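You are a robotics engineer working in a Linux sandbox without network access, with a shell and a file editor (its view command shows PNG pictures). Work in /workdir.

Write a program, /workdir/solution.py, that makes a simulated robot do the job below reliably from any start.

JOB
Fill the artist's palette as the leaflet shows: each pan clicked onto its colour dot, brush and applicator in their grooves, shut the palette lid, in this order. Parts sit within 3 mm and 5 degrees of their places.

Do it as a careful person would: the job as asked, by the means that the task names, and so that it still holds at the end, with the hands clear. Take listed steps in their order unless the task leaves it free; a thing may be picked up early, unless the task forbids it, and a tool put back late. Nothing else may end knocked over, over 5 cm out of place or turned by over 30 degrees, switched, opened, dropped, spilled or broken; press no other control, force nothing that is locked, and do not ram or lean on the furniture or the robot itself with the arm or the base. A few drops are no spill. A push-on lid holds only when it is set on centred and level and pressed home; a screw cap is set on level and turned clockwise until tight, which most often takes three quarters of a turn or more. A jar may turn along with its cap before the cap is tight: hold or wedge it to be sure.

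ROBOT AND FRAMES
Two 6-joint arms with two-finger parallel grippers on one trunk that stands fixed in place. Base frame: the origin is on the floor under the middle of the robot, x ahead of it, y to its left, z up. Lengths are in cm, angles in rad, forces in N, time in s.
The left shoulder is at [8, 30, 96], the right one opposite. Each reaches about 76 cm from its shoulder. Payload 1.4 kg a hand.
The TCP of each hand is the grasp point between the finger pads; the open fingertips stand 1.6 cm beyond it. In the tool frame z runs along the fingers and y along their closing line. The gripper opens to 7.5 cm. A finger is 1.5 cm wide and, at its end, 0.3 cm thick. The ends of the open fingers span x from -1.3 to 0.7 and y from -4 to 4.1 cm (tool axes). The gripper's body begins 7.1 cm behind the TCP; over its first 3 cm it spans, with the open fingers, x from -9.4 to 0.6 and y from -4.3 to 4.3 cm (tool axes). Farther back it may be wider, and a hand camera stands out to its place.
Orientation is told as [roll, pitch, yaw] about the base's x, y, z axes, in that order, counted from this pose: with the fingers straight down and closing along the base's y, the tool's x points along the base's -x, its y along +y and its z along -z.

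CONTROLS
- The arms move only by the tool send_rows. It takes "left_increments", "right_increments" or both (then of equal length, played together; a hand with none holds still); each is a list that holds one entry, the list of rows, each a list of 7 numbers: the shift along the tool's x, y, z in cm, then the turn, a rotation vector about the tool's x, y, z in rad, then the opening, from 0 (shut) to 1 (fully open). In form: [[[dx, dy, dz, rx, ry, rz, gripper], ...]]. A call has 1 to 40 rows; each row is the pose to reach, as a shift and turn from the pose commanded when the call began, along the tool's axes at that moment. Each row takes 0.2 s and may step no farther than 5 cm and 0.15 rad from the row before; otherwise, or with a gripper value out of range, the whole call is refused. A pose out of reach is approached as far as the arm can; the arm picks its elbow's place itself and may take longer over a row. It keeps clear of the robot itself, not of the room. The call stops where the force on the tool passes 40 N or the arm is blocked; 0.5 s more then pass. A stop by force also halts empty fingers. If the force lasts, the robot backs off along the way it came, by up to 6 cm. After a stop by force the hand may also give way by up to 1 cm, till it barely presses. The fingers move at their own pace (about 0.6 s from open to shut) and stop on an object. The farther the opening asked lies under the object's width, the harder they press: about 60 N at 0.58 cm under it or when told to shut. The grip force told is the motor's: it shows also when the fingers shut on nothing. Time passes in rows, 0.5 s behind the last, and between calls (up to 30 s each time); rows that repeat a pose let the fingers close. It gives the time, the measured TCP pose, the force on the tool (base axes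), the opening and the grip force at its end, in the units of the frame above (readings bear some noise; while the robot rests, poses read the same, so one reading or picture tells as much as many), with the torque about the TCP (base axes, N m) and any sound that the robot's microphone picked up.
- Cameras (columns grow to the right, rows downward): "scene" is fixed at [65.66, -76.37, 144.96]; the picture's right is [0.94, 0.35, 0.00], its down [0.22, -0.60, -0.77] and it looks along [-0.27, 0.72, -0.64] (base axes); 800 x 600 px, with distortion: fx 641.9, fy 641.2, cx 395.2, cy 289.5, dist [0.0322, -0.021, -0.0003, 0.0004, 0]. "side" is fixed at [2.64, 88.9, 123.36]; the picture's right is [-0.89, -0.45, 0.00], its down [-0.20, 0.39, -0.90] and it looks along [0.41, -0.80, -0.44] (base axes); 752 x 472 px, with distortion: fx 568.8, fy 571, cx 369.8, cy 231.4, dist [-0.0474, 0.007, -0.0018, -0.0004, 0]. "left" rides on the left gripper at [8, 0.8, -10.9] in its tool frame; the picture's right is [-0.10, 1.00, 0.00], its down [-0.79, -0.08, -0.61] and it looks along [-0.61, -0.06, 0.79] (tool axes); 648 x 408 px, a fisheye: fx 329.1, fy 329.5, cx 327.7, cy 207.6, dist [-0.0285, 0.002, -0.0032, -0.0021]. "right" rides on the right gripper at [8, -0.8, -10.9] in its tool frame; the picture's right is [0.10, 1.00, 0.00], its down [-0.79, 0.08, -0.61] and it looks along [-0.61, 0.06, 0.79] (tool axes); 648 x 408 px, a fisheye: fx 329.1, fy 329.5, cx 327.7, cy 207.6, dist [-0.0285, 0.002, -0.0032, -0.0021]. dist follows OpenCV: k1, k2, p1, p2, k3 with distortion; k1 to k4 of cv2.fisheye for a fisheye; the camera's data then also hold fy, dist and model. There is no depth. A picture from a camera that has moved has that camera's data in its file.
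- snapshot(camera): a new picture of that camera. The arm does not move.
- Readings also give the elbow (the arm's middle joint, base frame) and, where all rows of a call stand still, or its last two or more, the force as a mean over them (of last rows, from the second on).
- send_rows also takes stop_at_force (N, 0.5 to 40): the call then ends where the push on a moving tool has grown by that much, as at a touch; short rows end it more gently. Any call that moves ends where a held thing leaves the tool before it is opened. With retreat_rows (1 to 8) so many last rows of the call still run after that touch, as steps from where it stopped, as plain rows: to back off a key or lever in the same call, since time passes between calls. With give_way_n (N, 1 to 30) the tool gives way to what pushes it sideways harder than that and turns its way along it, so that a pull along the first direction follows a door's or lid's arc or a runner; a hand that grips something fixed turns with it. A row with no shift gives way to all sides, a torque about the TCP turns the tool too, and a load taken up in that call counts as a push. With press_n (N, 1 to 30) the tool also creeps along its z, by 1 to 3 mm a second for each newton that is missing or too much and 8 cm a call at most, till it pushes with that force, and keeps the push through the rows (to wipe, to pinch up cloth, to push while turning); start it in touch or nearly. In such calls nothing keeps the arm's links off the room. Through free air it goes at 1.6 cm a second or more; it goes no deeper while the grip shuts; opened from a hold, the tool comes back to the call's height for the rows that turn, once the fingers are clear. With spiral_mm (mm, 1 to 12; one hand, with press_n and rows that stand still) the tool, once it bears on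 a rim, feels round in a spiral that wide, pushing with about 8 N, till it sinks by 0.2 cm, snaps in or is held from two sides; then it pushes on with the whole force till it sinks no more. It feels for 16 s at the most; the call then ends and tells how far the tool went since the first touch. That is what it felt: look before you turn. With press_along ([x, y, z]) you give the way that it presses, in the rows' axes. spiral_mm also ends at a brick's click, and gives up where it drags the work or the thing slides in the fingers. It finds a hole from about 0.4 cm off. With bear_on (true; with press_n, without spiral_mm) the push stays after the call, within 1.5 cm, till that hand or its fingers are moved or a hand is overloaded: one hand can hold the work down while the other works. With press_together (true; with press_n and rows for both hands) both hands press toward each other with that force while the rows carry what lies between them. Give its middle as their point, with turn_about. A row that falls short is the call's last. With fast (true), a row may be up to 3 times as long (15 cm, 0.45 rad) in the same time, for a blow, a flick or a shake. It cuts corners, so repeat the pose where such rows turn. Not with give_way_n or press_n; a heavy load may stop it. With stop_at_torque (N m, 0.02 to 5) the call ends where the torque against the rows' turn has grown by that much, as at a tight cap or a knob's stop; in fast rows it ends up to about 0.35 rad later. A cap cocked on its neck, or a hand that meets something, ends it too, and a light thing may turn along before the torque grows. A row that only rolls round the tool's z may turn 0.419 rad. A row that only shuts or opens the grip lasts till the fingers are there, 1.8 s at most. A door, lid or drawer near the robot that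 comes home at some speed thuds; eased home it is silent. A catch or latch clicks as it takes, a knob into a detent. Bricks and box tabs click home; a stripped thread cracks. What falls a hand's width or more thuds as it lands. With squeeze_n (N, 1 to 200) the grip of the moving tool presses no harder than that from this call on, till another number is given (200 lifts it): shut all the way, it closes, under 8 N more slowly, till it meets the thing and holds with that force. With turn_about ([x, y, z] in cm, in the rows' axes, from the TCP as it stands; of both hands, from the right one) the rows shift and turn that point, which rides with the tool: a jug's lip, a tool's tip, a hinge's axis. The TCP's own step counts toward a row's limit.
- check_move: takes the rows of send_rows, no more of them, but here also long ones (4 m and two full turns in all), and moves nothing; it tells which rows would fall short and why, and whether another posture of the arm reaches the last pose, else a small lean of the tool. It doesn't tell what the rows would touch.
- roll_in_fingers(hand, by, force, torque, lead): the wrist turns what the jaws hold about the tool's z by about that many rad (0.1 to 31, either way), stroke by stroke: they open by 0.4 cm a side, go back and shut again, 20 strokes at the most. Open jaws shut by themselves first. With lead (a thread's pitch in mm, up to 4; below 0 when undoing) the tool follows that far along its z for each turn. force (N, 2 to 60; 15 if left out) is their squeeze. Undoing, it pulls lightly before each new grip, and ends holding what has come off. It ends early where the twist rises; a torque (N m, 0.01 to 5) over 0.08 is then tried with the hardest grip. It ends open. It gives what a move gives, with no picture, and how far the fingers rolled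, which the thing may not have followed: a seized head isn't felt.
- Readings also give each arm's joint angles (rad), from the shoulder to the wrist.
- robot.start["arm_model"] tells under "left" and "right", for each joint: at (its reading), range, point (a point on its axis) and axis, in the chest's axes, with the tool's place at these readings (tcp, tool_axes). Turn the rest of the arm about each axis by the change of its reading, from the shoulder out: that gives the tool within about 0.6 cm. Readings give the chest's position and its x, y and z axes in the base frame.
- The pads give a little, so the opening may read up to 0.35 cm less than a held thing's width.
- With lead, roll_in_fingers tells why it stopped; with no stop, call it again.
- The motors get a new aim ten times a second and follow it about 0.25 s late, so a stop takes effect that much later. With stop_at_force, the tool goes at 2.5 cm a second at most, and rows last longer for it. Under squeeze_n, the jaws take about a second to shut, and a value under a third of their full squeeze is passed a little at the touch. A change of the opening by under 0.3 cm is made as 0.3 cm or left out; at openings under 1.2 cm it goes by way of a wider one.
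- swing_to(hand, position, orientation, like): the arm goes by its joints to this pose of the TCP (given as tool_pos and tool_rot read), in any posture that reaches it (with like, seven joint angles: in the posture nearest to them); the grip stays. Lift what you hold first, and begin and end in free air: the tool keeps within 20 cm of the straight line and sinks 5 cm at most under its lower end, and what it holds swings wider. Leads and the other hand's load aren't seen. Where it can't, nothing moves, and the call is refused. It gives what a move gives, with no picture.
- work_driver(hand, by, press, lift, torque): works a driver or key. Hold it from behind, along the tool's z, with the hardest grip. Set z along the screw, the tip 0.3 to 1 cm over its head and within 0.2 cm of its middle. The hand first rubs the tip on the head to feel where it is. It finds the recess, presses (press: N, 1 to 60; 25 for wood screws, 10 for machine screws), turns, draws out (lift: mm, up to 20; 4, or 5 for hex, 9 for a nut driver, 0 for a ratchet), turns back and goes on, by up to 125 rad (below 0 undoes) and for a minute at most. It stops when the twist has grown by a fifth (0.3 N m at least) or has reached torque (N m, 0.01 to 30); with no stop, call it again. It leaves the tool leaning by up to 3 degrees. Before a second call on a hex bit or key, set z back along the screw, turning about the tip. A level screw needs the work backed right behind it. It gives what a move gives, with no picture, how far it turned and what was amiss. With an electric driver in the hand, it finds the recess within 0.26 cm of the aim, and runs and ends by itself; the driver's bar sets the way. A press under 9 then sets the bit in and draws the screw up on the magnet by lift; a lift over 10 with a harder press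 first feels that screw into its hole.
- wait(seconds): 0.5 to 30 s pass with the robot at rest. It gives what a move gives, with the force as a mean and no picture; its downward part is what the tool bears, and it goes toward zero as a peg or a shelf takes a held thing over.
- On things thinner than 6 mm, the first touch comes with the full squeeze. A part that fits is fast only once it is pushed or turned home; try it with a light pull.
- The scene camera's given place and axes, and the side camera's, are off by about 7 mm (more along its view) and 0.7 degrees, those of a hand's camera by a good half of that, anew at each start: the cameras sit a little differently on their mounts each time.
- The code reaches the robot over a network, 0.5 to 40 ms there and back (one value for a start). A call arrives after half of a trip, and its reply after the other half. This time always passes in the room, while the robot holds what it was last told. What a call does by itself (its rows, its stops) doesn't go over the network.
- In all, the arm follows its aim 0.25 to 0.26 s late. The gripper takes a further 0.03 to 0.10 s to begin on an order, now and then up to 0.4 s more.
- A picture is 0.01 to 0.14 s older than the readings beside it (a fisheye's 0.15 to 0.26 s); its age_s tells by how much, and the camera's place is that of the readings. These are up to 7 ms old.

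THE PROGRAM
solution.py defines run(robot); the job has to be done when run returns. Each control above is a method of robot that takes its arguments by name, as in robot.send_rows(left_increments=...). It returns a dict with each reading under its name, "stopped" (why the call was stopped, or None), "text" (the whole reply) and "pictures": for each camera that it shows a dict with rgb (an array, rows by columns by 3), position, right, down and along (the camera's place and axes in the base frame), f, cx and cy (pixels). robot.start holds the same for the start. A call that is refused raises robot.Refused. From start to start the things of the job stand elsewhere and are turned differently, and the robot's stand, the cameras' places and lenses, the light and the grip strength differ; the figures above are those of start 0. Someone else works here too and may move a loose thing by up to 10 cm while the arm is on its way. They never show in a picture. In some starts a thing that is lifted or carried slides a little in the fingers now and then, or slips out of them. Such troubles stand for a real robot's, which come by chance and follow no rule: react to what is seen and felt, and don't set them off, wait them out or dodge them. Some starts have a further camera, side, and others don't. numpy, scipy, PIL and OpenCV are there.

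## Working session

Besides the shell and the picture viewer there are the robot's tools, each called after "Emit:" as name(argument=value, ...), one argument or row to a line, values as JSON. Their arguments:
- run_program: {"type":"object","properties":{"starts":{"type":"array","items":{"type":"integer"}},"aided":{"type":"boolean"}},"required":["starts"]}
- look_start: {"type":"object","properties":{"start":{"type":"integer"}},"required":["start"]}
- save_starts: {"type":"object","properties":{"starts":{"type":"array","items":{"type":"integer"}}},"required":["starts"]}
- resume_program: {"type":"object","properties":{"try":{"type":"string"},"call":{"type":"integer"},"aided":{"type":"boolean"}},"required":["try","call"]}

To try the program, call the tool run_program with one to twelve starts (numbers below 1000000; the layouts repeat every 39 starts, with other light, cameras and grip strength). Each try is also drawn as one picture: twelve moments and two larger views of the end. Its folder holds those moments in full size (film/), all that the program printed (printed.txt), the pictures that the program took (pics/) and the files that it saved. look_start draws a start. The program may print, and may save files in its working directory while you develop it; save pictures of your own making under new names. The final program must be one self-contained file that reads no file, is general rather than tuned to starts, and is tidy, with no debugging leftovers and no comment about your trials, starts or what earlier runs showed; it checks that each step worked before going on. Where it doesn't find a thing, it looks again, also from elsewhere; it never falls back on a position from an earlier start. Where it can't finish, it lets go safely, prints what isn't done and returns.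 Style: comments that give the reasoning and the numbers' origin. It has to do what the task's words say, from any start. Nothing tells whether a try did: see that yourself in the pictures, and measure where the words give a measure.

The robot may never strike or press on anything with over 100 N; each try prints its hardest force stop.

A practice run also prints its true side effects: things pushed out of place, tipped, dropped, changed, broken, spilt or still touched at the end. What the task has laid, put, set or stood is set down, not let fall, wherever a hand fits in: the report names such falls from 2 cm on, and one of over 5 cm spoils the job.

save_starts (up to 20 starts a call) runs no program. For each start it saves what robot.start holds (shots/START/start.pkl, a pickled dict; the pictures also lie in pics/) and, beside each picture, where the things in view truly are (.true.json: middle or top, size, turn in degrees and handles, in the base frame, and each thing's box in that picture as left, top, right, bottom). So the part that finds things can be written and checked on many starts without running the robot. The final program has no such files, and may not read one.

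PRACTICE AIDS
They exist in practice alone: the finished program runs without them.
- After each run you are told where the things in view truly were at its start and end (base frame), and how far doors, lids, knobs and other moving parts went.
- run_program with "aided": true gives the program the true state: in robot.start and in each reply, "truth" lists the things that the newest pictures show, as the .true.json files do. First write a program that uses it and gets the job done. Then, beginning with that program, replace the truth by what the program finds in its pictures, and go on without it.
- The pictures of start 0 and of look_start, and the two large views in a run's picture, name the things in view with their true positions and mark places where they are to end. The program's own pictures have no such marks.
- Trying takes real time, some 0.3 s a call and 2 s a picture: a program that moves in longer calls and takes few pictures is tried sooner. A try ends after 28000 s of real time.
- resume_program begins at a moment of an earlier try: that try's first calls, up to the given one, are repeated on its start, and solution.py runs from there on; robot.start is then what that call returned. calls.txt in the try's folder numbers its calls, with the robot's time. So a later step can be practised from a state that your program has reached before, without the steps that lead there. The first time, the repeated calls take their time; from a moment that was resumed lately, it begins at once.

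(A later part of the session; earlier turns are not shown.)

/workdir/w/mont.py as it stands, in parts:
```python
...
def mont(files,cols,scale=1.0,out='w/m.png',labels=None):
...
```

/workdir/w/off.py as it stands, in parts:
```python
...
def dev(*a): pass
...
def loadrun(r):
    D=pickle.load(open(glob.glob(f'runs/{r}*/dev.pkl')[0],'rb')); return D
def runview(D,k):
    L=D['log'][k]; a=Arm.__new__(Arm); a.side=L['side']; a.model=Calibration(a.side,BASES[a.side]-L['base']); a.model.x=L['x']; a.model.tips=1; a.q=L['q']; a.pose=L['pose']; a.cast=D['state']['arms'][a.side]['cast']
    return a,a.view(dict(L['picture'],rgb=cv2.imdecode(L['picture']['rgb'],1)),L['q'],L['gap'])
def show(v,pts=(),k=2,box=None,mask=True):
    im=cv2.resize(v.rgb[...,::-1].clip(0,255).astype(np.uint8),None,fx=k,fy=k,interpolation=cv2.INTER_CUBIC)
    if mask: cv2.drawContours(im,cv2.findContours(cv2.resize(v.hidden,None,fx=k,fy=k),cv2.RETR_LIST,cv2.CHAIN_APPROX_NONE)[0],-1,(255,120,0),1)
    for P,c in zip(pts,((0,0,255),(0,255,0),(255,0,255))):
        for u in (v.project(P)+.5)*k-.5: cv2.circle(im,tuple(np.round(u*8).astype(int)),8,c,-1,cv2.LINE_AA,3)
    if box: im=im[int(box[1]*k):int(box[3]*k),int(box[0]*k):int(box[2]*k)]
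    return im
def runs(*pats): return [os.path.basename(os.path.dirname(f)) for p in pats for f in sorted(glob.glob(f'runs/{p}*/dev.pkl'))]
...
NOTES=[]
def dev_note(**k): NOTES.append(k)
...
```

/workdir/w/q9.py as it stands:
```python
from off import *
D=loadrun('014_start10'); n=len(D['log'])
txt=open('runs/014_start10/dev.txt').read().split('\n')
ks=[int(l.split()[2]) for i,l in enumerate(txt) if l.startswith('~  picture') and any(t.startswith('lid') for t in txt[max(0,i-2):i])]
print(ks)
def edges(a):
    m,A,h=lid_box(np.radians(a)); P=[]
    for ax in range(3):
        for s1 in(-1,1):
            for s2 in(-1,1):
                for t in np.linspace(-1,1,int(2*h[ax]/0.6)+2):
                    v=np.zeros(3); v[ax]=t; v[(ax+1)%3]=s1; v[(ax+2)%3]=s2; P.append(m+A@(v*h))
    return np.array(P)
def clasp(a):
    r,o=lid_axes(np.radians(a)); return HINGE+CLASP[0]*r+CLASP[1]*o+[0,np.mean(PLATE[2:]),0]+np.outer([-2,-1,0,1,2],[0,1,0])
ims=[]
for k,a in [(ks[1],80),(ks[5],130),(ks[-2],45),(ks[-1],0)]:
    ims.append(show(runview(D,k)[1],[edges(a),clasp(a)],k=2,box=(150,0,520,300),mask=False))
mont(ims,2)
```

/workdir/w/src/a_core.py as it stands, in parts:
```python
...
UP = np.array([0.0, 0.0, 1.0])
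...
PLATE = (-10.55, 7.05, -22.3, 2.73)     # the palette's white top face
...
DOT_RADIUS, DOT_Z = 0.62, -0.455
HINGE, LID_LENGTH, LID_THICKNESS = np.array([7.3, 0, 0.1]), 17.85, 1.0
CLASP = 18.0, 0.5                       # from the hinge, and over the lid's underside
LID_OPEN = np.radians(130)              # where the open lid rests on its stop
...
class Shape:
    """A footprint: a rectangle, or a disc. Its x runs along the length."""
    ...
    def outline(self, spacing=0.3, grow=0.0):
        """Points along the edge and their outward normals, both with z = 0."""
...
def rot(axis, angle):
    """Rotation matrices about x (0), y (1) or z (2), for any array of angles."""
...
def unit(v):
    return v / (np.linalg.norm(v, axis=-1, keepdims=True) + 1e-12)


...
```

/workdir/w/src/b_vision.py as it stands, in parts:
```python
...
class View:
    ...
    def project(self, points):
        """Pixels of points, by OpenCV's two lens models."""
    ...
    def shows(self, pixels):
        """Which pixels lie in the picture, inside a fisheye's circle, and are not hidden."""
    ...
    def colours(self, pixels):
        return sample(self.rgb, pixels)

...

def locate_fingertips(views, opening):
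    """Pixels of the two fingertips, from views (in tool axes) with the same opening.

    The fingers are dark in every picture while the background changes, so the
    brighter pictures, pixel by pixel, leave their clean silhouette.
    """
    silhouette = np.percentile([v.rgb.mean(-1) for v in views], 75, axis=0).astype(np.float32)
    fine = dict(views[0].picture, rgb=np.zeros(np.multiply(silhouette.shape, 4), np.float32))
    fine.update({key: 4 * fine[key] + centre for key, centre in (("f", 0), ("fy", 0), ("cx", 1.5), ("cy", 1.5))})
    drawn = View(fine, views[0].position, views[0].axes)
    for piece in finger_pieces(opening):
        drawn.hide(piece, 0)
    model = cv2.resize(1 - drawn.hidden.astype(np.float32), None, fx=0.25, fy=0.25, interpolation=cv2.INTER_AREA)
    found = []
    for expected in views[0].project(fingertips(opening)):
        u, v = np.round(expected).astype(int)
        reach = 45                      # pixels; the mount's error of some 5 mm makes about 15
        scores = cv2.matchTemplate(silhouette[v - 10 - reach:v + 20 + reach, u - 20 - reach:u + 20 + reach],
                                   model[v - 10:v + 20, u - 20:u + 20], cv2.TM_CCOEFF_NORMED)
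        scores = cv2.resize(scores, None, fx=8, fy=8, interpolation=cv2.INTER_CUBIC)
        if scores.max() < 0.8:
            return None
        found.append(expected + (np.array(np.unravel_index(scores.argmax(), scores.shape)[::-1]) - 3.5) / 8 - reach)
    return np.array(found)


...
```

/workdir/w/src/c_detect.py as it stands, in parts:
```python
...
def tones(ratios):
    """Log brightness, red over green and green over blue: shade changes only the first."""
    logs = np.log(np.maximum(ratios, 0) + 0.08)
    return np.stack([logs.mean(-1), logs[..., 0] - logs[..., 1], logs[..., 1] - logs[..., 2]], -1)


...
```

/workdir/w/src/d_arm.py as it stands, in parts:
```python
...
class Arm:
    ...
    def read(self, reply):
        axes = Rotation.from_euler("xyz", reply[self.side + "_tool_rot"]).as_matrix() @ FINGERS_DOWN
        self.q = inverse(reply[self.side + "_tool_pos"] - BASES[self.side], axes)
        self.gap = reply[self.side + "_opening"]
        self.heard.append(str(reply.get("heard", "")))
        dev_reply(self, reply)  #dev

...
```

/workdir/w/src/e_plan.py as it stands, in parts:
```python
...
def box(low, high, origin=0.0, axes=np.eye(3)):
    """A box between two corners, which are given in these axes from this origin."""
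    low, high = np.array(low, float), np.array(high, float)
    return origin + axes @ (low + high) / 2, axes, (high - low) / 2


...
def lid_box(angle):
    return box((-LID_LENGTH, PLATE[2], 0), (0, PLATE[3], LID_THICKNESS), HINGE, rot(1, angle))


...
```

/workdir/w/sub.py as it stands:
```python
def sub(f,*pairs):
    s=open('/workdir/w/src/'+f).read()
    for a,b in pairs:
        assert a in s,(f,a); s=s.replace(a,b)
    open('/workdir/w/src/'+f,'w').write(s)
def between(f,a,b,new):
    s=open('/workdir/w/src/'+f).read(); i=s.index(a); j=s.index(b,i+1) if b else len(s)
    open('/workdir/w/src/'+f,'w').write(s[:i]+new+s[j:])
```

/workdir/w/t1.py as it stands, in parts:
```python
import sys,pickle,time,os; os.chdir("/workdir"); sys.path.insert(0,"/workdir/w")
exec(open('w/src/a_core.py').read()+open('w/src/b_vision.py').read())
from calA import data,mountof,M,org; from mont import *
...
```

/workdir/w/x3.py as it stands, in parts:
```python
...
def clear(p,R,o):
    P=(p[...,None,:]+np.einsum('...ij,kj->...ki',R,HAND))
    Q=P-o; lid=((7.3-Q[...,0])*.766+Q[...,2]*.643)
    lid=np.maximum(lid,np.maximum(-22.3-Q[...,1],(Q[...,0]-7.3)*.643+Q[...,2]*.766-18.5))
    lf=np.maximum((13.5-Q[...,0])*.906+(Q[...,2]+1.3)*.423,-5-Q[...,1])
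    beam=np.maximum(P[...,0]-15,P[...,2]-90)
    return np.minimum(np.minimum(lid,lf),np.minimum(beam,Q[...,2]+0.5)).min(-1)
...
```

View /workdir/w/m.png

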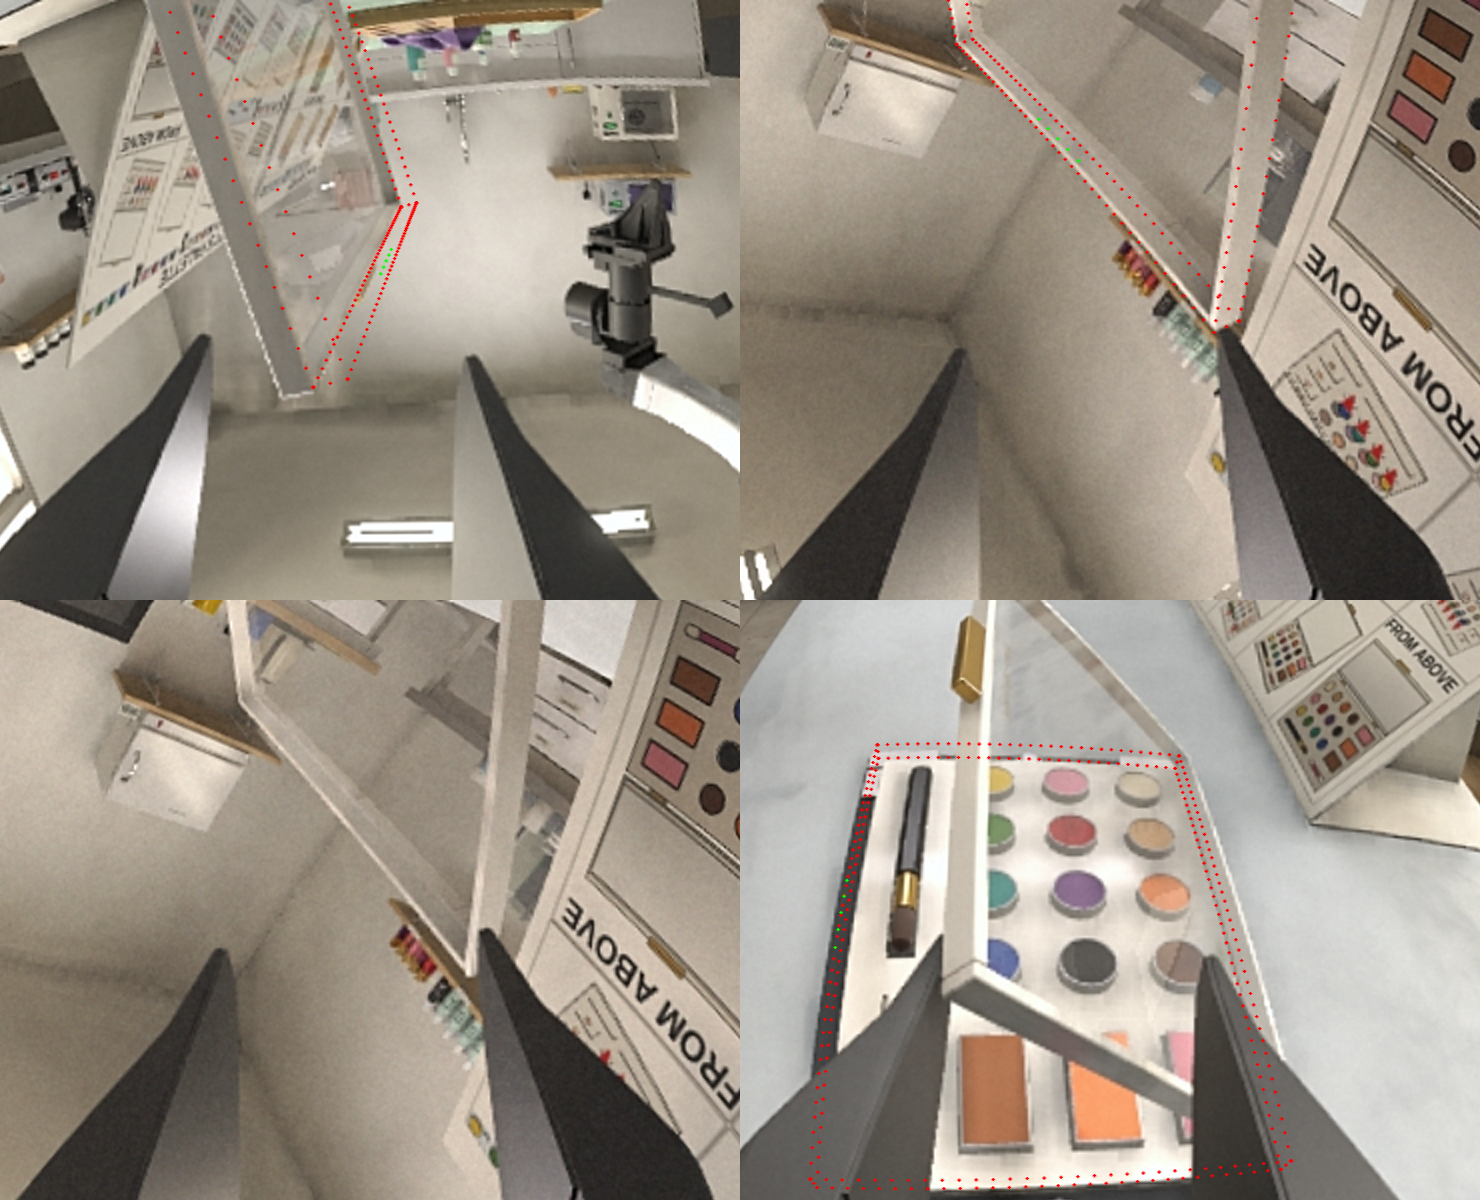

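```bash
cd /workdir; cat > w/q10.py <<'E'
exec(open('w/q9.py').read().split('ims=[]')[0])
ims=[]
def cl(a):
    m,A,h=box((-18.65,-9.785-2,0.75),(-17.85,-9.785+2,1.25),HINGE,rot(1,np.radians(a)))
    return np.array([m+A@(h*[i,j,k]) for i in(-1,1) for j in(-1,1) for k in(-1,1)])
def crop(v,a):
    u=v.project(cl(a)).mean(0); b=(max(0,int(u[0]-50)),max(0,int(u[1]-40))); return show(v,[edges(a),cl(a)],k=5,box=(b[0],b[1],b[0]+100,b[1]+80),mask=False)
ims.append(crop(runview(D,121)[1],0))
D2=loadrun('015_start22'); ims.append(crop(runview(D2,len(D2['log'])-1)[1],0))
c=[]
for r in runs('014'):
    E=loadrun(r)
    for k in range(min(len(E['log']),24)):
        E['log'][k]['x']=E['state']['arms'][E['log'][k]['side']]['x']
        v=runview(E,k)[1]; u=v.project(cl(130))
        if v.shows(u).all(): c.append((np.linalg.norm(v.position-cl(130).mean(0)),v))
c.sort(key=lambda t:t[0])
for d,v in c[:4]: ims.append(crop(v,130)); print(d,v.position)
mont(ims,3)
E
python w/q10.py
```

```text
[72, 73, 77, 78, 79, 80, 81, 82, 83, 84, 85, 86, 120]
30.60414247965854 [ -8.64 -21.03  12.13]
37.23796232474431 [-10.94   3.27  29.91]
39.28326140766747 [-12.03   5.07  31.03]
39.585445371044244 [ -3.74 -40.3   22.49]
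```

View /workdir/w/m.png

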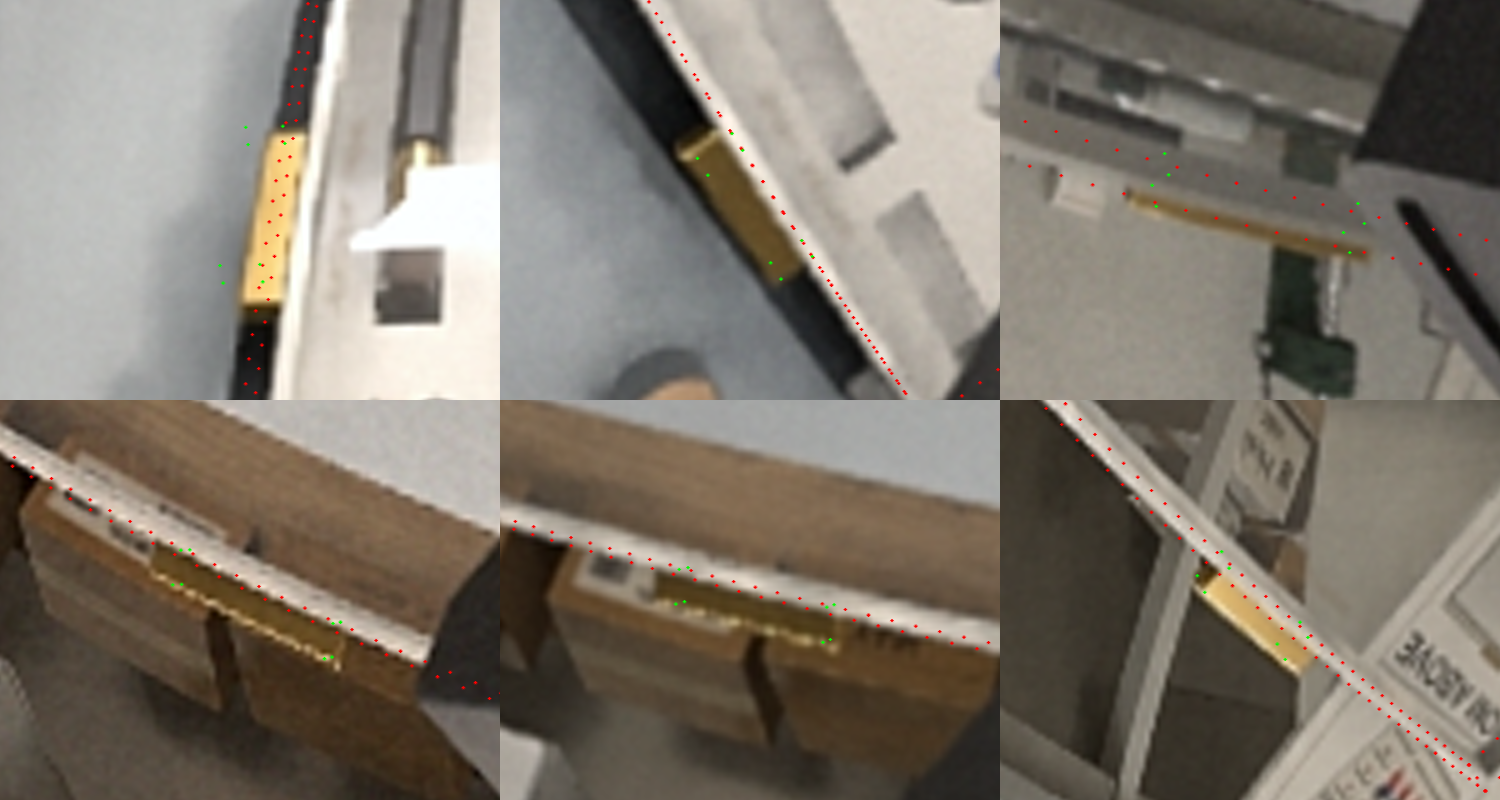

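```bash
cd /workdir; sed -n '1,/^def lid_axes/p' w/src/b_vision.py
```

```text
# ---------------------------------------------------------------------- vision

class View:
    """A picture with the place and axes (right, down, along) of its camera."""

    def __init__(self, picture, position, axes, hidden=None):
        self.picture, self.position, self.axes = picture, position, axes
        self.rgb = np.asarray(picture["rgb"], np.float32)
        self.hidden = np.zeros(self.rgb.shape[:2], np.uint8) if hidden is None else hidden

    def moved(self, step):
        """The view after a shift step[:3] and a turn step[3:] of its camera."""
        return View(self.picture, self.position + step[:3], turn_matrix(step[3:]) @ self.axes, self.hidden)

    def project(self, points):
        """Pixels of points, by OpenCV's two lens models."""
        x, y, z = np.moveaxis((points - self.position) @ self.axes, -1, 0)
        k = self.picture["dist"]
        if self.picture["model"] == "fisheye":
            r = np.hypot(x, y) + 1e-9
            t = np.arctan2(r, z)
            t2 = np.minimum(t * t, 1.5)
            scale = t * (1 + t2 * (k[0] + t2 * (k[1] + t2 * (k[2] + t2 * k[3])))) / r
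            a, b = x * scale, y * scale
        else:
            x, y = x / np.maximum(z, 1e-3), y / np.maximum(z, 1e-3)
            r2 = np.minimum(x * x + y * y, 1.0)
            scale = 1 + r2 * (k[0] + r2 * (k[1] + r2 * k[4]))
            a = x * scale + 2 * k[2] * x * y + k[3] * (r2 + 2 * x * x)
            b = y * scale + 2 * k[3] * x * y + k[2] * (r2 + 2 * y * y)
        p = self.picture
        return np.stack([p["f"] * a + p["cx"], p["fy"] * b + p["cy"]], -1)

    def shows(self, pixels):
        """Which pixels lie in the picture, inside a fisheye's circle, and are not hidden."""
        height, width = self.hidden.shape
        u, v = pixels[..., 0], pixels[..., 1]
        good = (u > 4) & (u < width - 5) & (v > 4) & (v < height - 5)
        if self.picture["model"] == "fisheye":
            good &= np.hypot(u - self.picture["cx"], v - self.picture["cy"]) < 0.94 * self.picture["f"]
        rows, columns = np.clip(v, 0, height - 1).astype(int), np.clip(u, 0, width - 1).astype(int)
        return good & (self.hidden[rows, columns] == 0)

    def colours(self, pixels):
        return sample(self.rgb, pixels)

    def hide(self, corners, margin=4):
        """Mark the convex body with these corners, and a margin in pixels, as hidden."""
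        between = (corners[:, None] + corners[None]).reshape(-1, 3) / 2    # a fisheye bends edges
        hull = cv2.convexHull(np.round(self.project(between)).astype(np.int32))
        cv2.fillConvexPoly(self.hidden, hull, 1)
        if margin:
            cv2.polylines(self.hidden, [hull], True, 1, 2 * margin)


def as_told(picture, origin):
    """The view with its camera where the robot says, seen from this origin in the base frame."""
    axes = Rotation.from_matrix(np.stack([picture[k] for k in ("right", "down", "along")], 1)).as_matrix()
    return View(picture, picture["position"] - origin, axes)


def balanced(picture, cast):
    """A picture with its camera's colour cast taken out."""
    return dict(picture, rgb=(picture["rgb"] / cast).astype(np.float32))


def sample(image, pixels):
    """An image's values at an array of (column, row) positions, interpolated."""
    maps = pixels.reshape(-1, pixels.shape[-2], 2).astype(np.float32)
    values = cv2.remap(image, maps, None, cv2.INTER_LINEAR, borderMode=cv2.BORDER_REPLICATE)
    return values.reshape(pixels.shape[:-1] + image.shape[2:])


def grid(area, z, step):
    """Points over an area at a height: rows run along x, columns along y."""
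    x, y = np.meshgrid(np.arange(area[0], area[1], step), np.arange(area[2], area[3], step), indexing="ij")
    return np.stack([x, y, np.full_like(x, z)], -1)


def find_edges(view, points, normals, contrasts, reach):
    """Search across a model's edges, reach pixels either way, for the picture's.

    contrasts are the directions in RGB in which the colour changes outward.
    Gives the edges' normals in the picture, the edge pixels, and which were found.
    """
    pixels = view.project(points)
    along = unit(view.project(points + 0.01 * np.cross(UP, normals)) - pixels)
    across = along[:, ::-1] * [1, -1]
    across *= np.sign(np.sum(across * (view.project(points + 0.01 * normals) - pixels), 1))[:, None]
    steps = np.arange(-reach - 1.5, reach + 1.6, 0.5)
    lines = pixels[:, None] + steps[:, None] * across[:, None]
    # Four lines side by side take the grain out.
    colours = view.colours(lines[:, None] + np.arange(-1.5, 2)[:, None, None] * along[:, None, None]).mean(1)
    profile = np.einsum("nsc,nc->ns", colours, contrasts)
    rise = profile[:, 4:] - profile[:, :-4]
    steps = steps[2:-2]
    best = 1 + np.argmax(rise[:, 1:-1] * (1 - 0.3 * (steps[1:-1] / reach) ** 2), 1)
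    before, peak, after = (rise[np.arange(len(best)), best + i] for i in (-1, 0, 1))
    offset = steps[best] + 0.25 * np.clip((after - before) / np.maximum(2 * peak - before - after, 1e-6), -1, 1)
    edges = pixels + offset[:, None] * across
    # A rise of 4 grey levels is about three times what is left of the grain.
    return across, edges, (peak > 4) & (peak >= np.maximum(before, after)) & view.shows(edges)


def fit_edges(view, predict, edges_of, spread, reaches):
    """Move a model onto the picture's edges, by robust Gauss-Newton steps.

    predict(x) gives the view and the points for parameters x, edges_of(x) the
    normals and contrasts, spread the parameters' prior standard deviations.
    Gives x, the picture's information matrix and gradient, and which edges fit.
    """
    x = np.zeros(len(spread))
    for reach in reaches:
        now, points = predict(x)
        across, edges, found = find_edges(now, points, *edges_of(x), reach)

        def misses(trial):
            seen_from, moved_points = predict(trial)
            return np.sum(across * (edges - seen_from.project(moved_points)), 1)

        slope = np.stack([(misses(x) - misses(x + 1e-4 * e)) / 1e-4 for e in np.eye(len(x))], 1)
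        for scale in (0.8, 0.4, 0.25, 0.25):
            miss = misses(x)
            # Neighbouring edge points err together, so each counts as good to 0.6 px only.
            weight = found / (1 + (miss / (scale * reach)) ** 2) ** 2 / 0.6 ** 2
            information, gradient = slope.T @ (weight[:, None] * slope), slope.T @ (weight * miss)
            step = np.linalg.solve(information + np.diag(spread ** -2.0), gradient - x / spread ** 2)
            x = x + step
    return x, information, gradient - information @ step, found & (np.abs(misses(x)) < 0.9)


BRIGHTER = unit(np.ones(3))
WHITE = np.array([1.41, 1.36, 1.29])    # the palette's colour over the table's


def face_contrast(part):
    """The colour change from a part's face to its grey rim, or to the table.

    Rims may be lit or shaded, so it is the loss of hue that marks the edge;
    only black things are told by brightness.
    """
    hue = part.colour - part.colour.mean()
    return BRIGHTER if np.linalg.norm(hue) < 0.08 else -unit(hue)


def face_outline(part, place, eye):
    """The edge of a part's coloured face as a camera at eye sees it, in the part's axes."""
    points, normals = part.kind.face.outline(0.25)
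    points = points + part.kind.height * UP
    if not part.kind.pan:
        # A stick's sides have its colour too, so its outline is where the sight grazes its rounded edges.
        _, y, z = (eye - place[:3]) @ rot(2, place[3])
        grazed = normals[:, 1:2] * unit(np.array([0, z, -y]))
        flat = part.kind.face.width / 2 - STICK_ROUNDING
        sides = points * [1, 0, 0.5] + STICK_ROUNDING * grazed + flat * np.clip(8 * grazed, -1, 1)
        points = np.where(normals[:, 1:2] != 0, sides, points - 0.1 * UP)
    return points, normals


def palette_edges(view, parts):
    """The palette's edges that this view shows: rims, dots, seated pans and the plate."""
    sets = []

    def add(points, normals, place, contrast, keep=slice(None)):
        points, normals = put(points, place)[keep], (normals @ rot(2, place[3]).T)[keep]
        sets.append((points, normals, np.tile(contrast, (len(points), 1))))

    def crossing(points, z):
        """Where the lines of sight to these points pass height z."""
        rays = view.position - points
        return points + rays * np.maximum((z - points[:, 2:]) / rays[:, 2:], 0)

    for part in parts:
        if not part.done:
            points, normals = part.kind.well.outline(0.4)
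            add(points + WELL_DEPTH * UP, normals, part.home, BRIGHTER)
        if part.kind.pan and part.done:
            points, normals = part.kind.face.outline(0.4)
            add(points + part.kind.height * UP, normals, part.home, face_contrast(part))
        elif part.kind.pan:
            points, normals = Shape(2 * DOT_RADIUS, 2 * DOT_RADIUS, True).outline(0.25)
            points = points + (WELL_DEPTH + DOT_Z) * UP
            in_sight = distance_to(part.kind.well, part.home, crossing(put(points, part.home), 0)) < -0.15
            add(points, normals, part.home, unit(0.9 * WHITE - part.colour), in_sight)
    # The plate's edge is sharp only where the camera looks out over it, not onto its white side.
    middle = np.array([np.mean(PLATE[:2]), np.mean(PLATE[2:]), 0, 0])
    points, normals = Shape(PLATE[1] - PLATE[0], PLATE[3] - PLATE[2]).outline(0.8)
    outward = np.sum((put(points, middle) - view.position) * normals, 1) > 1
    add(points, normals, middle, -BRIGHTER, outward & (normals[:, 0] < 0.5))

    points, normals, contrasts = (np.concatenate(a) for a in zip(*sets))
    keep = view.shows(view.project(points)) & (unit(view.position - points)[:, 2] > 0.3)
    for part in parts:
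        if part.done:
            top = part.kind.height - WELL_DEPTH
            for z in (top / 2, top):
                keep &= (points[:, 2] > 0) | (distance_to(part.kind.body, part.home, crossing(points, z)) > 0.15)
    return points[keep], normals[keep], contrasts[keep]


def fit_palette(view, parts, spread, reaches):
    """Correct a view's camera by the palette's edges.

    Gives the corrected view, the correction that the picture alone asks for with
    its covariance, and the share of the expected edges that were found in place.
    """
    points, normals, contrasts = palette_edges(view, parts)
    if len(points) < 40:
        return view, None, None, 0.0
    x, information, gradient, good = fit_edges(
        view, lambda x: (view.moved(x), points), lambda x: (normals, contrasts), np.repeat(spread, 3), reaches)
    covariance = np.linalg.inv(information + np.diag(np.repeat([3.0, 0.2], 3) ** -2.0))
    return view.moved(x), x + covariance @ gradient, covariance, good.mean()


def palette_template(parts, step, filled=False):
    points = grid(FIXTURE, 0.0, step / 5)
    image = np.where(within(PLATE, points)[..., None], WHITE, 0.45)
    for part in parts:
        image[distance_to(part.kind.well, part.home, points) < 0] = 0.75 * WHITE
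        if part.done or filled:
            image[distance_to(part.kind.face, part.home, points) < 0] = part.colour
        elif part.kind.pan:
            image[np.linalg.norm(points[..., :2] - part.home[:2], axis=-1) < DOT_RADIUS] = part.colour
    return cv2.resize(image.astype(np.float32), None, fx=0.2, fy=0.2, interpolation=cv2.INTER_AREA)


def search_palette(view, parts, reach, heights, yaws):
    """Find the palette by its whole pattern, up to reach from where it is expected.

    Gives the view shifted and turned to match, and the correlation reached.
    """
    step = 0.25
    template = palette_template(parts, step)
    area = np.add(FIXTURE, [-reach, reach, -reach, reach])
    best, best_score = view, -1.0
    for height in heights:
        for yaw in yaws:
            turned = view.moved(np.r_[rot(2, yaw) @ view.position - view.position + height * UP, yaw * UP])
            pixels = turned.project(grid(area, -0.1, step))
            image = turned.colours(pixels)
            image[~turned.shows(pixels)] = np.median(image)
            scores = cv2.matchTemplate(image, template, cv2.TM_CCOEFF_NORMED)
            if scores.max() > best_score:
                shift = (np.array(np.unravel_index(scores.argmax(), scores.shape)) - 0.4) * step - reach
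                best, best_score = turned.moved(np.r_[-shift, 0, 0, 0, 0]), scores.max()
    return best, best_score


def locate_leaflet(views, parts):
    """The x of the leaflet's foot and the y of its right edge, or None.

    Its last panel shows the filled palette at 0.37 of its size, with the pink well
    5.8 cm up the board and 9.4 cm from the edge. Only at the board's true distance
    do all views put that drawing in the same place.
    """
    scale, step, reach = 0.37, 0.5, 36
    template = palette_template(parts, step, filled=True)[4:-4, 5:-5]
    drawing = grid(np.add(FIXTURE, [0, 0, -reach, reach]), 0, step) * scale + [5.8, 6, 0]
    board = drawing[..., ::-1] @ rot(1, LEAFLET_LEAN).T
    found = []
    for foot in np.arange(11, 19, 0.3):
        pixels = [view.project(board + [foot, 0, TABLE_Z]) for view in views]
        shown = np.array([view.shows(p) for view, p in zip(views, pixels)], np.float32)[..., None]
        images = np.array([view.colours(p) for view, p in zip(views, pixels)])
        images -= [cv2.GaussianBlur(image, (0, 0), 8) for image in images]
        scores = cv2.matchTemplate((images * shown).sum(0) / (shown.sum(0) + 0.5), template, cv2.TM_CCOEFF_NORMED)
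        column = np.unravel_index(scores.argmax(), scores.shape)[1]
        found.append((scores.max(), foot, 6 - 9.4 + scale * ((column - 4.6) * step - reach)))
    dev(f"leaflet {np.array(max(found))}")  #dev
    return max(found)[1:] if max(found)[0] > 0.4 else None


def lid_axes(angles):
```

```bash
cd /workdir; cat w/src/c_detect.py
```

```text
# ----------------------------------------------------------- recognising parts

def colour_cast(view):
    """A camera's colour cast, from the white between the palette's wells."""
    pixels = view.project(np.array([(x, y, 0) for x in (-6.3, -2.1, 2.1) for y in (-2.1, -6.3, -10.5, -15.0)]))
    colours = view.colours(pixels)[view.shows(pixels)]
    colours = colours[colours.max(1) < 250] if (colours.max(1) < 250).any() else colours    # glare clips
    cast = np.median(colours, 0) / WHITE if len(colours) else np.ones(3)
    return cast / cast.mean()


def tones(ratios):
    """Log brightness, red over green and green over blue: shade changes only the first."""
    logs = np.log(np.maximum(ratios, 0) + 0.08)
    return np.stack([logs.mean(-1), logs[..., 0] - logs[..., 1], logs[..., 1] - logs[..., 2]], -1)


def hand_shade(view, points):
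    """By how much (log) the hand, 14 cm ahead of its camera, may darken a face more than its ground."""
    return 0.05 + 0.9 * np.exp(-np.linalg.norm(points - view.position - 14 * view.axes[:, 2], axis=-1) / 4.5)


def mismatch(tone, part, shade, brightness_spread=0.08):
    """How many standard deviations a tone lies from a part's own.

    Glare and the lid's pane wash a colour out by a third or so, but keep its hue.
    """
    own = tones(part.colour)
    strength = np.linalg.norm(own[1:])
    kept = np.clip(1 + (tone - own)[..., 1:] @ own[1:] / (strength ** 2 + 0.01), 0.6, 1.15)
    hue = np.linalg.norm(tone[..., 1:] - kept[..., None] * own[1:], axis=-1) / (0.025 + 0.04 * strength)
    brighter = tone[..., 0] - own[0]
    brightness = (brighter - np.clip(brighter, -shade, part.kind.gloss)) / brightness_spread
    return np.sqrt(hue ** 2 + ((1 - kept) / 0.2) ** 2 + brightness ** 2)


def sharpness(view, points):
    """Pixels per cm on the table at these points, in the foreshortened direction."""
    rays = view.position - points
    return view.picture["f"] * rays[..., 2] / np.sum(rays * rays, -1)


def slide_stick(view, part, place, reach):
    """A stick's place after sliding it along its length onto its band, and the band's contrast.

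    The stick's own ends would be mixed up with those of its groove.
    """
    start, end, change = part.kind.band
    shifts = np.arange(-reach, reach, 0.02)
    score = 0
    for edge, inward in ((start, 1), (end, -1)):
        for depth in (-0.3, -0.2, -0.1, -0.05, 0.05, 0.1, 0.2, 0.3):
            points = np.array([[(edge + inward * depth + shift, y, -0.1) for shift in shifts] for y in (-0.2, 0, 0.2)])
            colours = view.colours(view.project(put(points, place, part.kind.height))).mean(0)
            score = score + np.sign(depth) * colours @ change / 8
    return np.r_[put(np.array([shifts[score.argmax()], 0, 0]), place), place[3]], score.max()


def fit_part(view, part, place, spread, reaches):
    """Refine a part's place on its face's edge; spread is for its x, y, z and yaw.

    Gives the place and the share of the unhidden outline that was found on it.
    """
    points, normals = face_outline(part, place, view.position)
    if not part.kind.pan:
        points, normals = points[normals[:, 0] == 0], normals[normals[:, 0] == 0]
    shown = view.shows(view.project(put(points, place)))
    if shown.sum() < 8:
        return place, 0.0
    contrasts = np.tile(face_contrast(part), (shown.sum(), 1))
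    x, _, _, good = fit_edges(view, lambda x: (view, put(points[shown], place + x)),
                              lambda x: (normals[shown] @ rot(2, place[3] + x[3]).T, contrasts),
                              np.array(spread), reaches)
    place = place + x
    if not part.kind.pan:
        place, _ = slide_stick(view, part, place, 2.0)
    return place, good.mean()


def face_share(view, part, place):
    """How much of a face's edge shows, and how much of that has its colour just inside but not outside."""
    points, normals = face_outline(part, place, view.position)
    inside, outside = (view.project(put(points + d * normals, place)) for d in (-0.35, 0.35))
    shown = view.shows(inside) & view.shows(outside)
    if shown.sum() < 8:
        return 0.0, 0.0
    inside, outside = (tones(view.colours(p)[shown] / 150) for p in (inside, outside))
    # A stick's top and sides are lit differently, so brightness says less there.
    weights = [0.6 if part.kind.pan else 0.3, 1, 1]
    inside, outside = (np.linalg.norm((t - np.median(inside, 0)) * weights, axis=1) for t in (inside, outside))
    return shown.mean(), np.mean((inside < 0.6 * np.median(outside)) & (outside > 0.45 * np.median(outside)))


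def face_tone(view, part, place):
    """The tone of a part's face against the ground round it, and how far that ground is from grey."""
    face = part.kind.face
    inner = np.concatenate([face.outline(0.4, grow)[0] for grow in (0.1 - 0.45 * face.width, -0.25 * face.width)])
    ring = put(part.kind.body.outline(0.5, 1.4)[0], place)
    pixels = view.project(ring)
    shown = view.shows(pixels)
    if shown.sum() < 6:
        return np.zeros(3), np.inf
    ground = (view.colours(pixels) / np.where(within(PLATE, ring)[:, None], WHITE, 1))[shown]
    # The darker half of the ring holds the part's own side and shadow, wells and the nest.
    ground = np.median(ground[ground.sum(1) >= np.median(ground.sum(1))], 0)
    face = np.median(view.colours(view.project(put(inner, place, part.kind.height))), 0)
    return tones(face / ground), np.linalg.norm(tones(ground / ground.mean())[1:])


def has_ferrule(view, place):
    spots = np.array([(x, y, 0.8) for x in np.linspace(*BRUSH.band[:2], 6)[1:-1] for y in (-0.3, 0, 0.3)])
    red, green, blue = view.colours(view.project(put(spots, place))).T
    return np.mean((red + 5 > green) & (green > 1.25 * blue + 5)) > 0.3


@dataclass
class Sighting:
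    kind: Kind
    place: np.ndarray
    tone: np.ndarray
    shade: float
    quality: float                      # about the pixels per cm that it was seen with


def confirm(view, part, place, look_alikes=(), expected=False):
    """Test a hunch about a part: its outline must be there, and its or a look-alike's colour inside.

    Less will do where the part is expected, for the hand may hide and shade it there.
    """
    wide = max(2.0, 0.6 * view.picture["f"] / np.linalg.norm(view.position - place[:3]))    # 0.6 cm in pixels
    height = 0.15 if within(FIXTURE, place) else 0.03
    place, edges = fit_part(view, part, place, (0.5, 0.5, height, 0.2), (wide, wide, 3, 2, 2))
    shown, share = face_share(view, part, place)
    tone, tint = face_tone(view, part, place)
    shade = hand_shade(view, place[:3] + UP)
    dev_note(edges=edges, shown=shown, share=share, tone=tone, m=None if tone is None else min(mismatch(tone, p, shade) for p in [part, *look_alikes]), place=place)  #dev
    # A disc on a half hidden blusher's end comes to 0.9 of the share with 0.6 shown.
    least_shown, least_share = (0.4, 0.45) if expected else (0.72, 0.92 if part.kind.pan else 0.7)
    if shown < least_shown or share < least_share or edges < 0.35 or tint > (0.25 if expected else 0.1):
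        return None
    if min(mismatch(tone, other, shade) for other in [part, *look_alikes]) > (4.5 if expected else 3.3):
        return None
    if part.kind is BRUSH and not has_ferrule(view, place):
        return None
    return Sighting(part.kind, place, tone, shade, sharpness(view, place[:3]) * shown * share / (1 + 4 * shade ** 2))


def find_parts(view, parts, area=TABLE, on_palette=False):
    """Everything in a view that has the shape, and roughly the colour, of one of these parts."""
    step, floor = 0.2, ON_PALETTE_Z if on_palette else TABLE_Z
    points = grid(np.add(area, [-7, 7, -7, 7]), floor + 1.0, step)
    pixels = view.project(points)
    # Under 20 degrees or 2.5 pixels a cm a pan's face is too thin a sliver to tell.
    usable = view.shows(pixels) & (unit(view.position - points)[..., 2] > 0.33) & (sharpness(view, points) > 2.5)
    usable &= within(area, points) & within(TABLE, points) & (within(FIXTURE, points, 0.3) == on_palette)
    if usable.sum() < 200:
        return []
    image = cv2.GaussianBlur(view.colours(pixels), (0, 0), 0.8)
    grey = np.median(image[usable]) / (WHITE.mean() if on_palette else 1)
    tone, shade = tones(image / grey).astype(np.float32), 1.5 * hand_shade(view, points)
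    features = tone * np.float32([0.5, 1, 1])
    found = []
    # Larger shapes first, since a disc also fits into a blusher's end.
    for kind in (BRUSH, BLUSHER, APPLICATOR, EYE_SHADOW):
        own = [part for part in parts if part.kind is kind]
        if not own:
            continue
        misses = np.array([mismatch(tone[::2, ::2], part, shade[::2, ::2], 0.2) for part in own])
        cells = np.argwhere(usable[::2, ::2] & (misses.min(0) < 3.5)) * 2
        cells = cells[::1 + len(cells) // 6000]
        if not len(cells):
            continue
        face = Shape(kind.face.length, kind.face.width, kind.face.round)
        inner = np.concatenate([face.outline(0.7, -0.35)[0], np.zeros((1, 3))])
        outer = face.outline(0.7, 0.45 if kind.pan else 0.8)[0]
        yaws = np.zeros(1) if face.round else np.arange(0, np.pi, np.pi / (36 if kind is BRUSH else 18))
        scores = []
        for yaw in yaws:
            inside, outside = (sample(features, (cells[:, None] + (p @ rot(2, yaw).T)[:, :2] / step)[..., ::-1])
                               for p in (inner, outer))
            middle = inside.mean(1, keepdims=True)
            # Even inside, and different on most of the way round.
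            scores.append(np.percentile(np.linalg.norm(outside - middle, axis=-1), 25, axis=1)
                          - 1.5 * np.linalg.norm(inside - middle, axis=-1).mean(1))
        scores, best_yaws = np.max(scores, 0), yaws[np.argmax(scores, 0)]
        centres = points[cells[:, 0], cells[:, 1]]
        for other in found:
            scores[distance_to(other.kind.body, other.place, centres) < 0.2] = 0
        for _ in range(len(own) + 6):
            i = scores.argmax()
            if scores[i] < 0.02:
                break
            part = own[misses[:, cells[i, 0] // 2, cells[i, 1] // 2].argmin()]
            middle = np.array([*centres[i, :2], floor, best_yaws[i]])
            scores[distance_to(face, middle, centres) < 0.5] = 0
            for half_turn in (0, np.pi) if kind is BRUSH else (0,):
                place = middle + [0, 0, 0, half_turn]
                place[:3] = put(np.array([-kind.face.shift, 0, 0]), place)
                found += filter(None, [confirm(view, part, place, own)])

    def is_side(sighting):
        """Seen from low down, a pan's grey side looks like a dark pan in front of it."""
        ray = sighting.place[:3] + sighting.kind.height * UP - view.position
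        lower = view.position + ray * (1 - 0.6 / ray[2])
        return any(distance_to(other.kind.body, other.place, lower) < 0.2 for other in found if other.kind.pan and other is not sighting)

    return [sighting for sighting in found if not is_side(sighting)]


def name_sightings(sightings, last_places):
    """Share sightings out among parts, by colour and by where each lay before. Gives {part: sighting}."""
    kept, parts = [], list(last_places)
    for sighting in sorted(sightings, key=lambda s: (s.kind is not BLUSHER, -s.quality)):
        if all(distance_to(k.kind.body, k.place, sighting.place) > 0.3 for k in kept):
            kept.append(sighting)
    refused = 4.0 ** 2
    costs = np.full((len(parts), len(kept) + len(parts)), refused)
    for i, (part, before) in enumerate(last_places.items()):
        for j, sighting in enumerate(kept):
            stayed = before is not None and np.linalg.norm((sighting.place - before)[:2]) < 1.5
            match = mismatch(sighting.tone, part, sighting.shade) ** 2 + 8 / sighting.quality - 9 * stayed
            costs[i, j] = match if sighting.kind is part.kind else 1e3
    return {parts[i]: kept[j] for i, j in zip(*linear_sum_assignment(costs)) if costs[i, j] < refused}
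```

```bash
cd /workdir/w; cat > ed.py <<'E'
from sub import *
sub('a_core.py', ('''HINGE, LID_LENGTH, LID_THICKNESS = np.array([7.3, 0, 0.1]), 17.85, 1.0
CLASP = 18.0, 0.5                       # from the hinge, and over the lid's underside''','''HINGE = np.array([7.3, np.mean(PLATE[2:]), 0.1])                # its middle
LID_LENGTH, LID_WIDTH, LID_THICKNESS = 17.85, PLATE[3] - PLATE[2], 1.1
CLASP = np.array([-18.35, 0, 1.0])      # the gold tab's middle, from the hinge, with the lid shut'''))
between('b_vision.py','def lid_axes','def locate_fingertips','''def on_lid(points, angles):
    """Points given from the hinge with the lid shut, for each of these angles."""
    return HINGE + points @ np.swapaxes(rot(1, angles), -1, -2)


def locate_lid(views):
    """The angle at which the lid's frame and gold clasp best match the views, or None.

    The frame is a bar that differs from the background on both its sides, which
    the plate's edge, right under the shut lid, does not.
    """
    angles = np.radians(np.arange(-2, 134, 0.4))
    points, normals = Shape(LID_LENGTH, LID_WIDTH, shift=-LID_LENGTH / 2).outline(0.7)
    points, normals = points[points[:, 0] < -5], normals[points[:, 0] < -5]
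    section = [points - inward * normals + z * UP for inward in (0, 0.25) for z in (0, LID_THICKNESS)]
    clasp = CLASP + np.outer([-2, -1, 0, 1, 2, -4, -3.2, 3.2, 4], [0, 1, 0])
    scores, counts = np.zeros(len(angles)), np.full(len(angles), 30.0)
    for view in views:
        corners = np.array([view.project(on_lid(p, angles)) for p in section])
        along = unit(view.project(on_lid(section[0] + 0.1 * np.cross(UP, normals), angles)) - corners[0])
        middle, across = corners.mean(0), along[..., ::-1] * [1, -1]
        half = np.sum((corners - middle) * across, -1).max(0)[..., None]
        bars = [view.colours(middle + side * half * across) for side in (-0.6, 0.6)]
        beside = [view.colours(middle + side * (half + 1.2) * across) for side in (-1, 1)]
        contrast = np.minimum(*(np.abs(np.log((a + 10) / (b + 10))).mean(-1) for a, b in zip(bars, beside)))
        uneven = np.abs(np.gradient(np.log(bars[0] + bars[1] + 20), axis=1)).mean(-1)
        shown = view.shows(middle)
        scores += np.sum(shown * np.clip((contrast - uneven) / 0.12, 0, 1), 1)
        counts += shown.sum(1)
        pixels = view.project(on_lid(clasp, angles))
        gold = tones(view.colours(pixels) / 150)[..., 2]
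        gold = np.sort(gold[:, :5], 1)[:, 1] - np.abs(gold[:, 5:]).mean(1)
        scores += 25 * view.shows(pixels).all(1) * np.clip(gold / 0.35, 0, 1)
    scores = np.convolve(scores / counts, [0.25, 0.5, 0.25], "same")
    best = scores.argmax()
    rival = scores[np.abs(angles - angles[best]) > 0.1].max()
    dev(f"  lid seen {np.degrees(angles[best]):.1f} score {scores[best]:.2f} rival {rival:.2f}")  #dev
    dev_note(angle=np.degrees(angles[best]), score=scores[best], rival=rival)  #dev
    return angles[best] if scores[best] > rival + 0.1 else None


''')
sub('e_plan.py',('''    return box((-LID_LENGTH, PLATE[2], 0), (0, PLATE[3], LID_THICKNESS), HINGE, rot(1, angle))''','''    return box((-LID_LENGTH, -LID_WIDTH / 2, 0), (0, LID_WIDTH / 2, LID_THICKNESS), HINGE, rot(1, angle))'''))
E
python ed.py; cd ..; cat > w/q11.py <<'E'
from off import *
def one(v):
    NOTES.clear(); locate_lid(v); n=NOTES[-1]; return n['angle'],n['score'],n['rival']
for r,ks in (('015_start22',range(20,32)),('015_start9',[20]),('015_start15',[20]),('014_start10',[72,73,77,78,79,80,120,121]),('014_start25',[108,109])):
    D=loadrun(r); print(r,' '.join('%.1f(%.2f/%.2f)'%one([runview(D,k)[1]]) for k in ks))
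R=[]
for r in runs('014_start25','013'):
    D=loadrun(r)
    for k in range(0,min(len(D['log']),100),3):
        if k<24: D['log'][k]['x']=D['state']['arms'][D['log'][k]['side']]['x']
        R.append(one([runview(D,k)[1]]))
R=np.array(R); ok=np.abs(R[:,0]-130)<3; m=R[:,1]-R[:,2]
print(len(R),ok.mean(),np.percentile(R[ok,0],[5,50,95]),'margin ok',np.percentile(m[ok],[10,50,90]),'bad',R[~ok][np.argsort(-m[~ok])][:8])
E
python w/q11.py
```

```text
015_start22 112.0(0.41/0.08) 104.4(0.29/0.22) 104.0(0.43/0.21) 100.0(0.33/0.15) 3.2(0.38/0.24) 77.6(0.46/0.34) 2.0(0.32/0.19) 67.2(0.62/0.12) 65.6(0.66/0.38) 96.8(0.29/0.19) 57.6(0.30/0.14) 0.4(0.78/0.09)
015_start9 115.2(0.31/0.28)
015_start15 112.4(0.43/0.16)
014_start10 84.8(0.31/0.19) 83.2(0.28/0.24) 130.4(0.34/0.22) 130.4(0.39/0.14) 123.2(0.21/0.11) 130.0(0.25/0.07) 44.4(0.39/0.15) -1.6(0.37/0.17)
014_start25 2.4(0.26/0.19) 0.8(0.53/0.34)
123 0.3008130081300813 [128.72 130.   131.68] margin ok [0.01 0.13 0.38] bad [[  1.6    0.32   0.06]
 [124.4    0.75   0.5 ]
 [  3.6    0.37   0.13]
 [  0.8    0.31   0.08]
 [  2.8    0.25   0.03]
 [  4.8    0.29   0.12]
 [ -0.4    0.28   0.14]
 [ 55.6    0.26   0.12]]
```

```bash
cd /workdir/w; cat > ed.py <<'E'
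from sub import *
between('b_vision.py','def locate_lid','def locate_fingertips','''def locate_lid(views):
    """The angle that puts the lid's gold clasp where the views show it, or None.

    The clasp is 5 cm long, and the white frame beside it goes on past both its ends.
    """
    angles = np.radians(np.arange(-3, 135, 0.25))
    clasp = on_lid(CLASP + np.outer([-2, -1.2, -0.4, 0.4, 1.2, 2], [0, 1, 0]), angles)
    frame = on_lid(CLASP + [0.6, 0, 0] + np.outer([-9, -7, -5, -3.2, 3.2, 5, 7, 9], [0, 1, 0]), angles)
    scores = np.zeros(len(angles))
    for view in views:
        gold, white = (tones(view.colours(view.project(points)) / 150) for points in (clasp, frame))
        # Gold has more red than green, and by far the least blue.
        vivid = np.sort(gold[..., 2] - 2 * np.abs(gold[..., 1] - 0.4 * gold[..., 2]), 1)[:, 1]
        plain = np.sort(np.linalg.norm(white[..., 1:], axis=-1), 1)[:, -2]
        scores += view.shows(view.project(clasp)).all(1) * np.clip(vivid - plain, 0, 0.5)
    dev(f"  clasp {np.degrees(angles[scores.argmax()]):.1f} score {scores.max():.2f}")  #dev
    near_best = (scores >= 0.6 * scores.max()) & (np.abs(angles - angles[scores.argmax()]) < 0.1)
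    dev_note(angle=np.degrees(angles[near_best].mean()), score=scores.max(), rival=scores[np.abs(angles - angles[scores.argmax()]) > 0.15].max())  #dev
    return angles[near_best].mean() if scores.max() > 0.15 else None


''')
E
python ed.py; cd ..; cat >> w/q11.py <<'E'
print('found',np.mean(ok&(R[:,1]>.15)),'scores ok',np.percentile(R[ok,1],[10,25,50,90]),'rival',np.sort(R[:,2])[-5:])
E
python w/q11.py
```

```text
015_start22 110.4(0.10/0.02) 104.2(0.23/0.00) 103.4(0.14/0.00) -0.2(0.00/0.00) -0.2(0.00/0.00) 76.8(0.17/0.00) -0.2(0.00/0.00) 66.9(0.37/0.00) 65.2(0.47/0.10) 89.5(0.14/0.00) -0.2(0.00/0.00) -0.4(0.46/0.00)
015_start9 -0.2(0.00/0.00)
015_start15 -0.2(0.00/0.00)
014_start10 -0.2(0.00/0.00) -0.2(0.00/0.00) -0.2(0.00/0.00) -0.2(0.00/0.00) -0.2(0.00/0.00) -0.2(0.00/0.00) 44.6(0.36/0.00) -2.4(0.16/0.00)
014_start25 -0.2(0.00/0.00) -0.2(0.00/0.00)
123 0.08130081300813008 [127.99 128.69 129.61] margin ok [0.2  0.34 0.44] bad [[ 20.96   0.09   0.  ]
 [ 80.38   0.08   0.03]
 [ 20.     0.06   0.  ]
 [ 18.25   0.04   0.  ]
 [ 33.75   0.04   0.  ]
 [ 45.5    0.04   0.  ]
 [124.25   0.49   0.47]
 [ -1.25   0.01   0.  ]]
found 0.08130081300813008 scores ok [0.26 0.34 0.34 0.44] rival [0.   0.02 0.03 0.1  0.47]
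```

```bash
cd /workdir; cat > w/q12.py <<'E'
from off import *
V=[]
for r in runs('014_start25','014_start10','013','012'):
    D=loadrun(r)
    if len(D['log'])<20 or 'cast' not in D['state']['arms']['left']: continue
    for k in range(0,min(len(D['log']),70)):
        if k<24: D['log'][k]['x']=D['state']['arms'][D['log'][k]['side']]['x']
        v=runview(D,k)[1]; c=on_lid(CLASP+np.outer([-2,0,2],[0,1,0]),LID_OPEN)
        ray=unit(v.position-c[1])@rot(1,LID_OPEN)
        if v.shows(v.project(c)).all():
            NOTES.clear(); locate_lid([v]); n=NOTES[-1]
            u=v.project(c[1]); im=show(v,k=2,box=(max(0,u[0]-35),max(0,u[1]-30),u[0]+35,u[1]+30),mask=False)
            V.append((ray[0],im,f"{n['angle']:.0f} {n['score']:.2f}"))
V.sort(key=lambda t:t[0]); print(len(V),V[0][0],V[-1][0]); V=V[::max(1,len(V)//60)][:66]
mont([v[1] for v in V],11,labels=[v[2] for v in V])
E
python w/q12.py
```

```text
51 -0.06134105107855326 0.691196617120299
```

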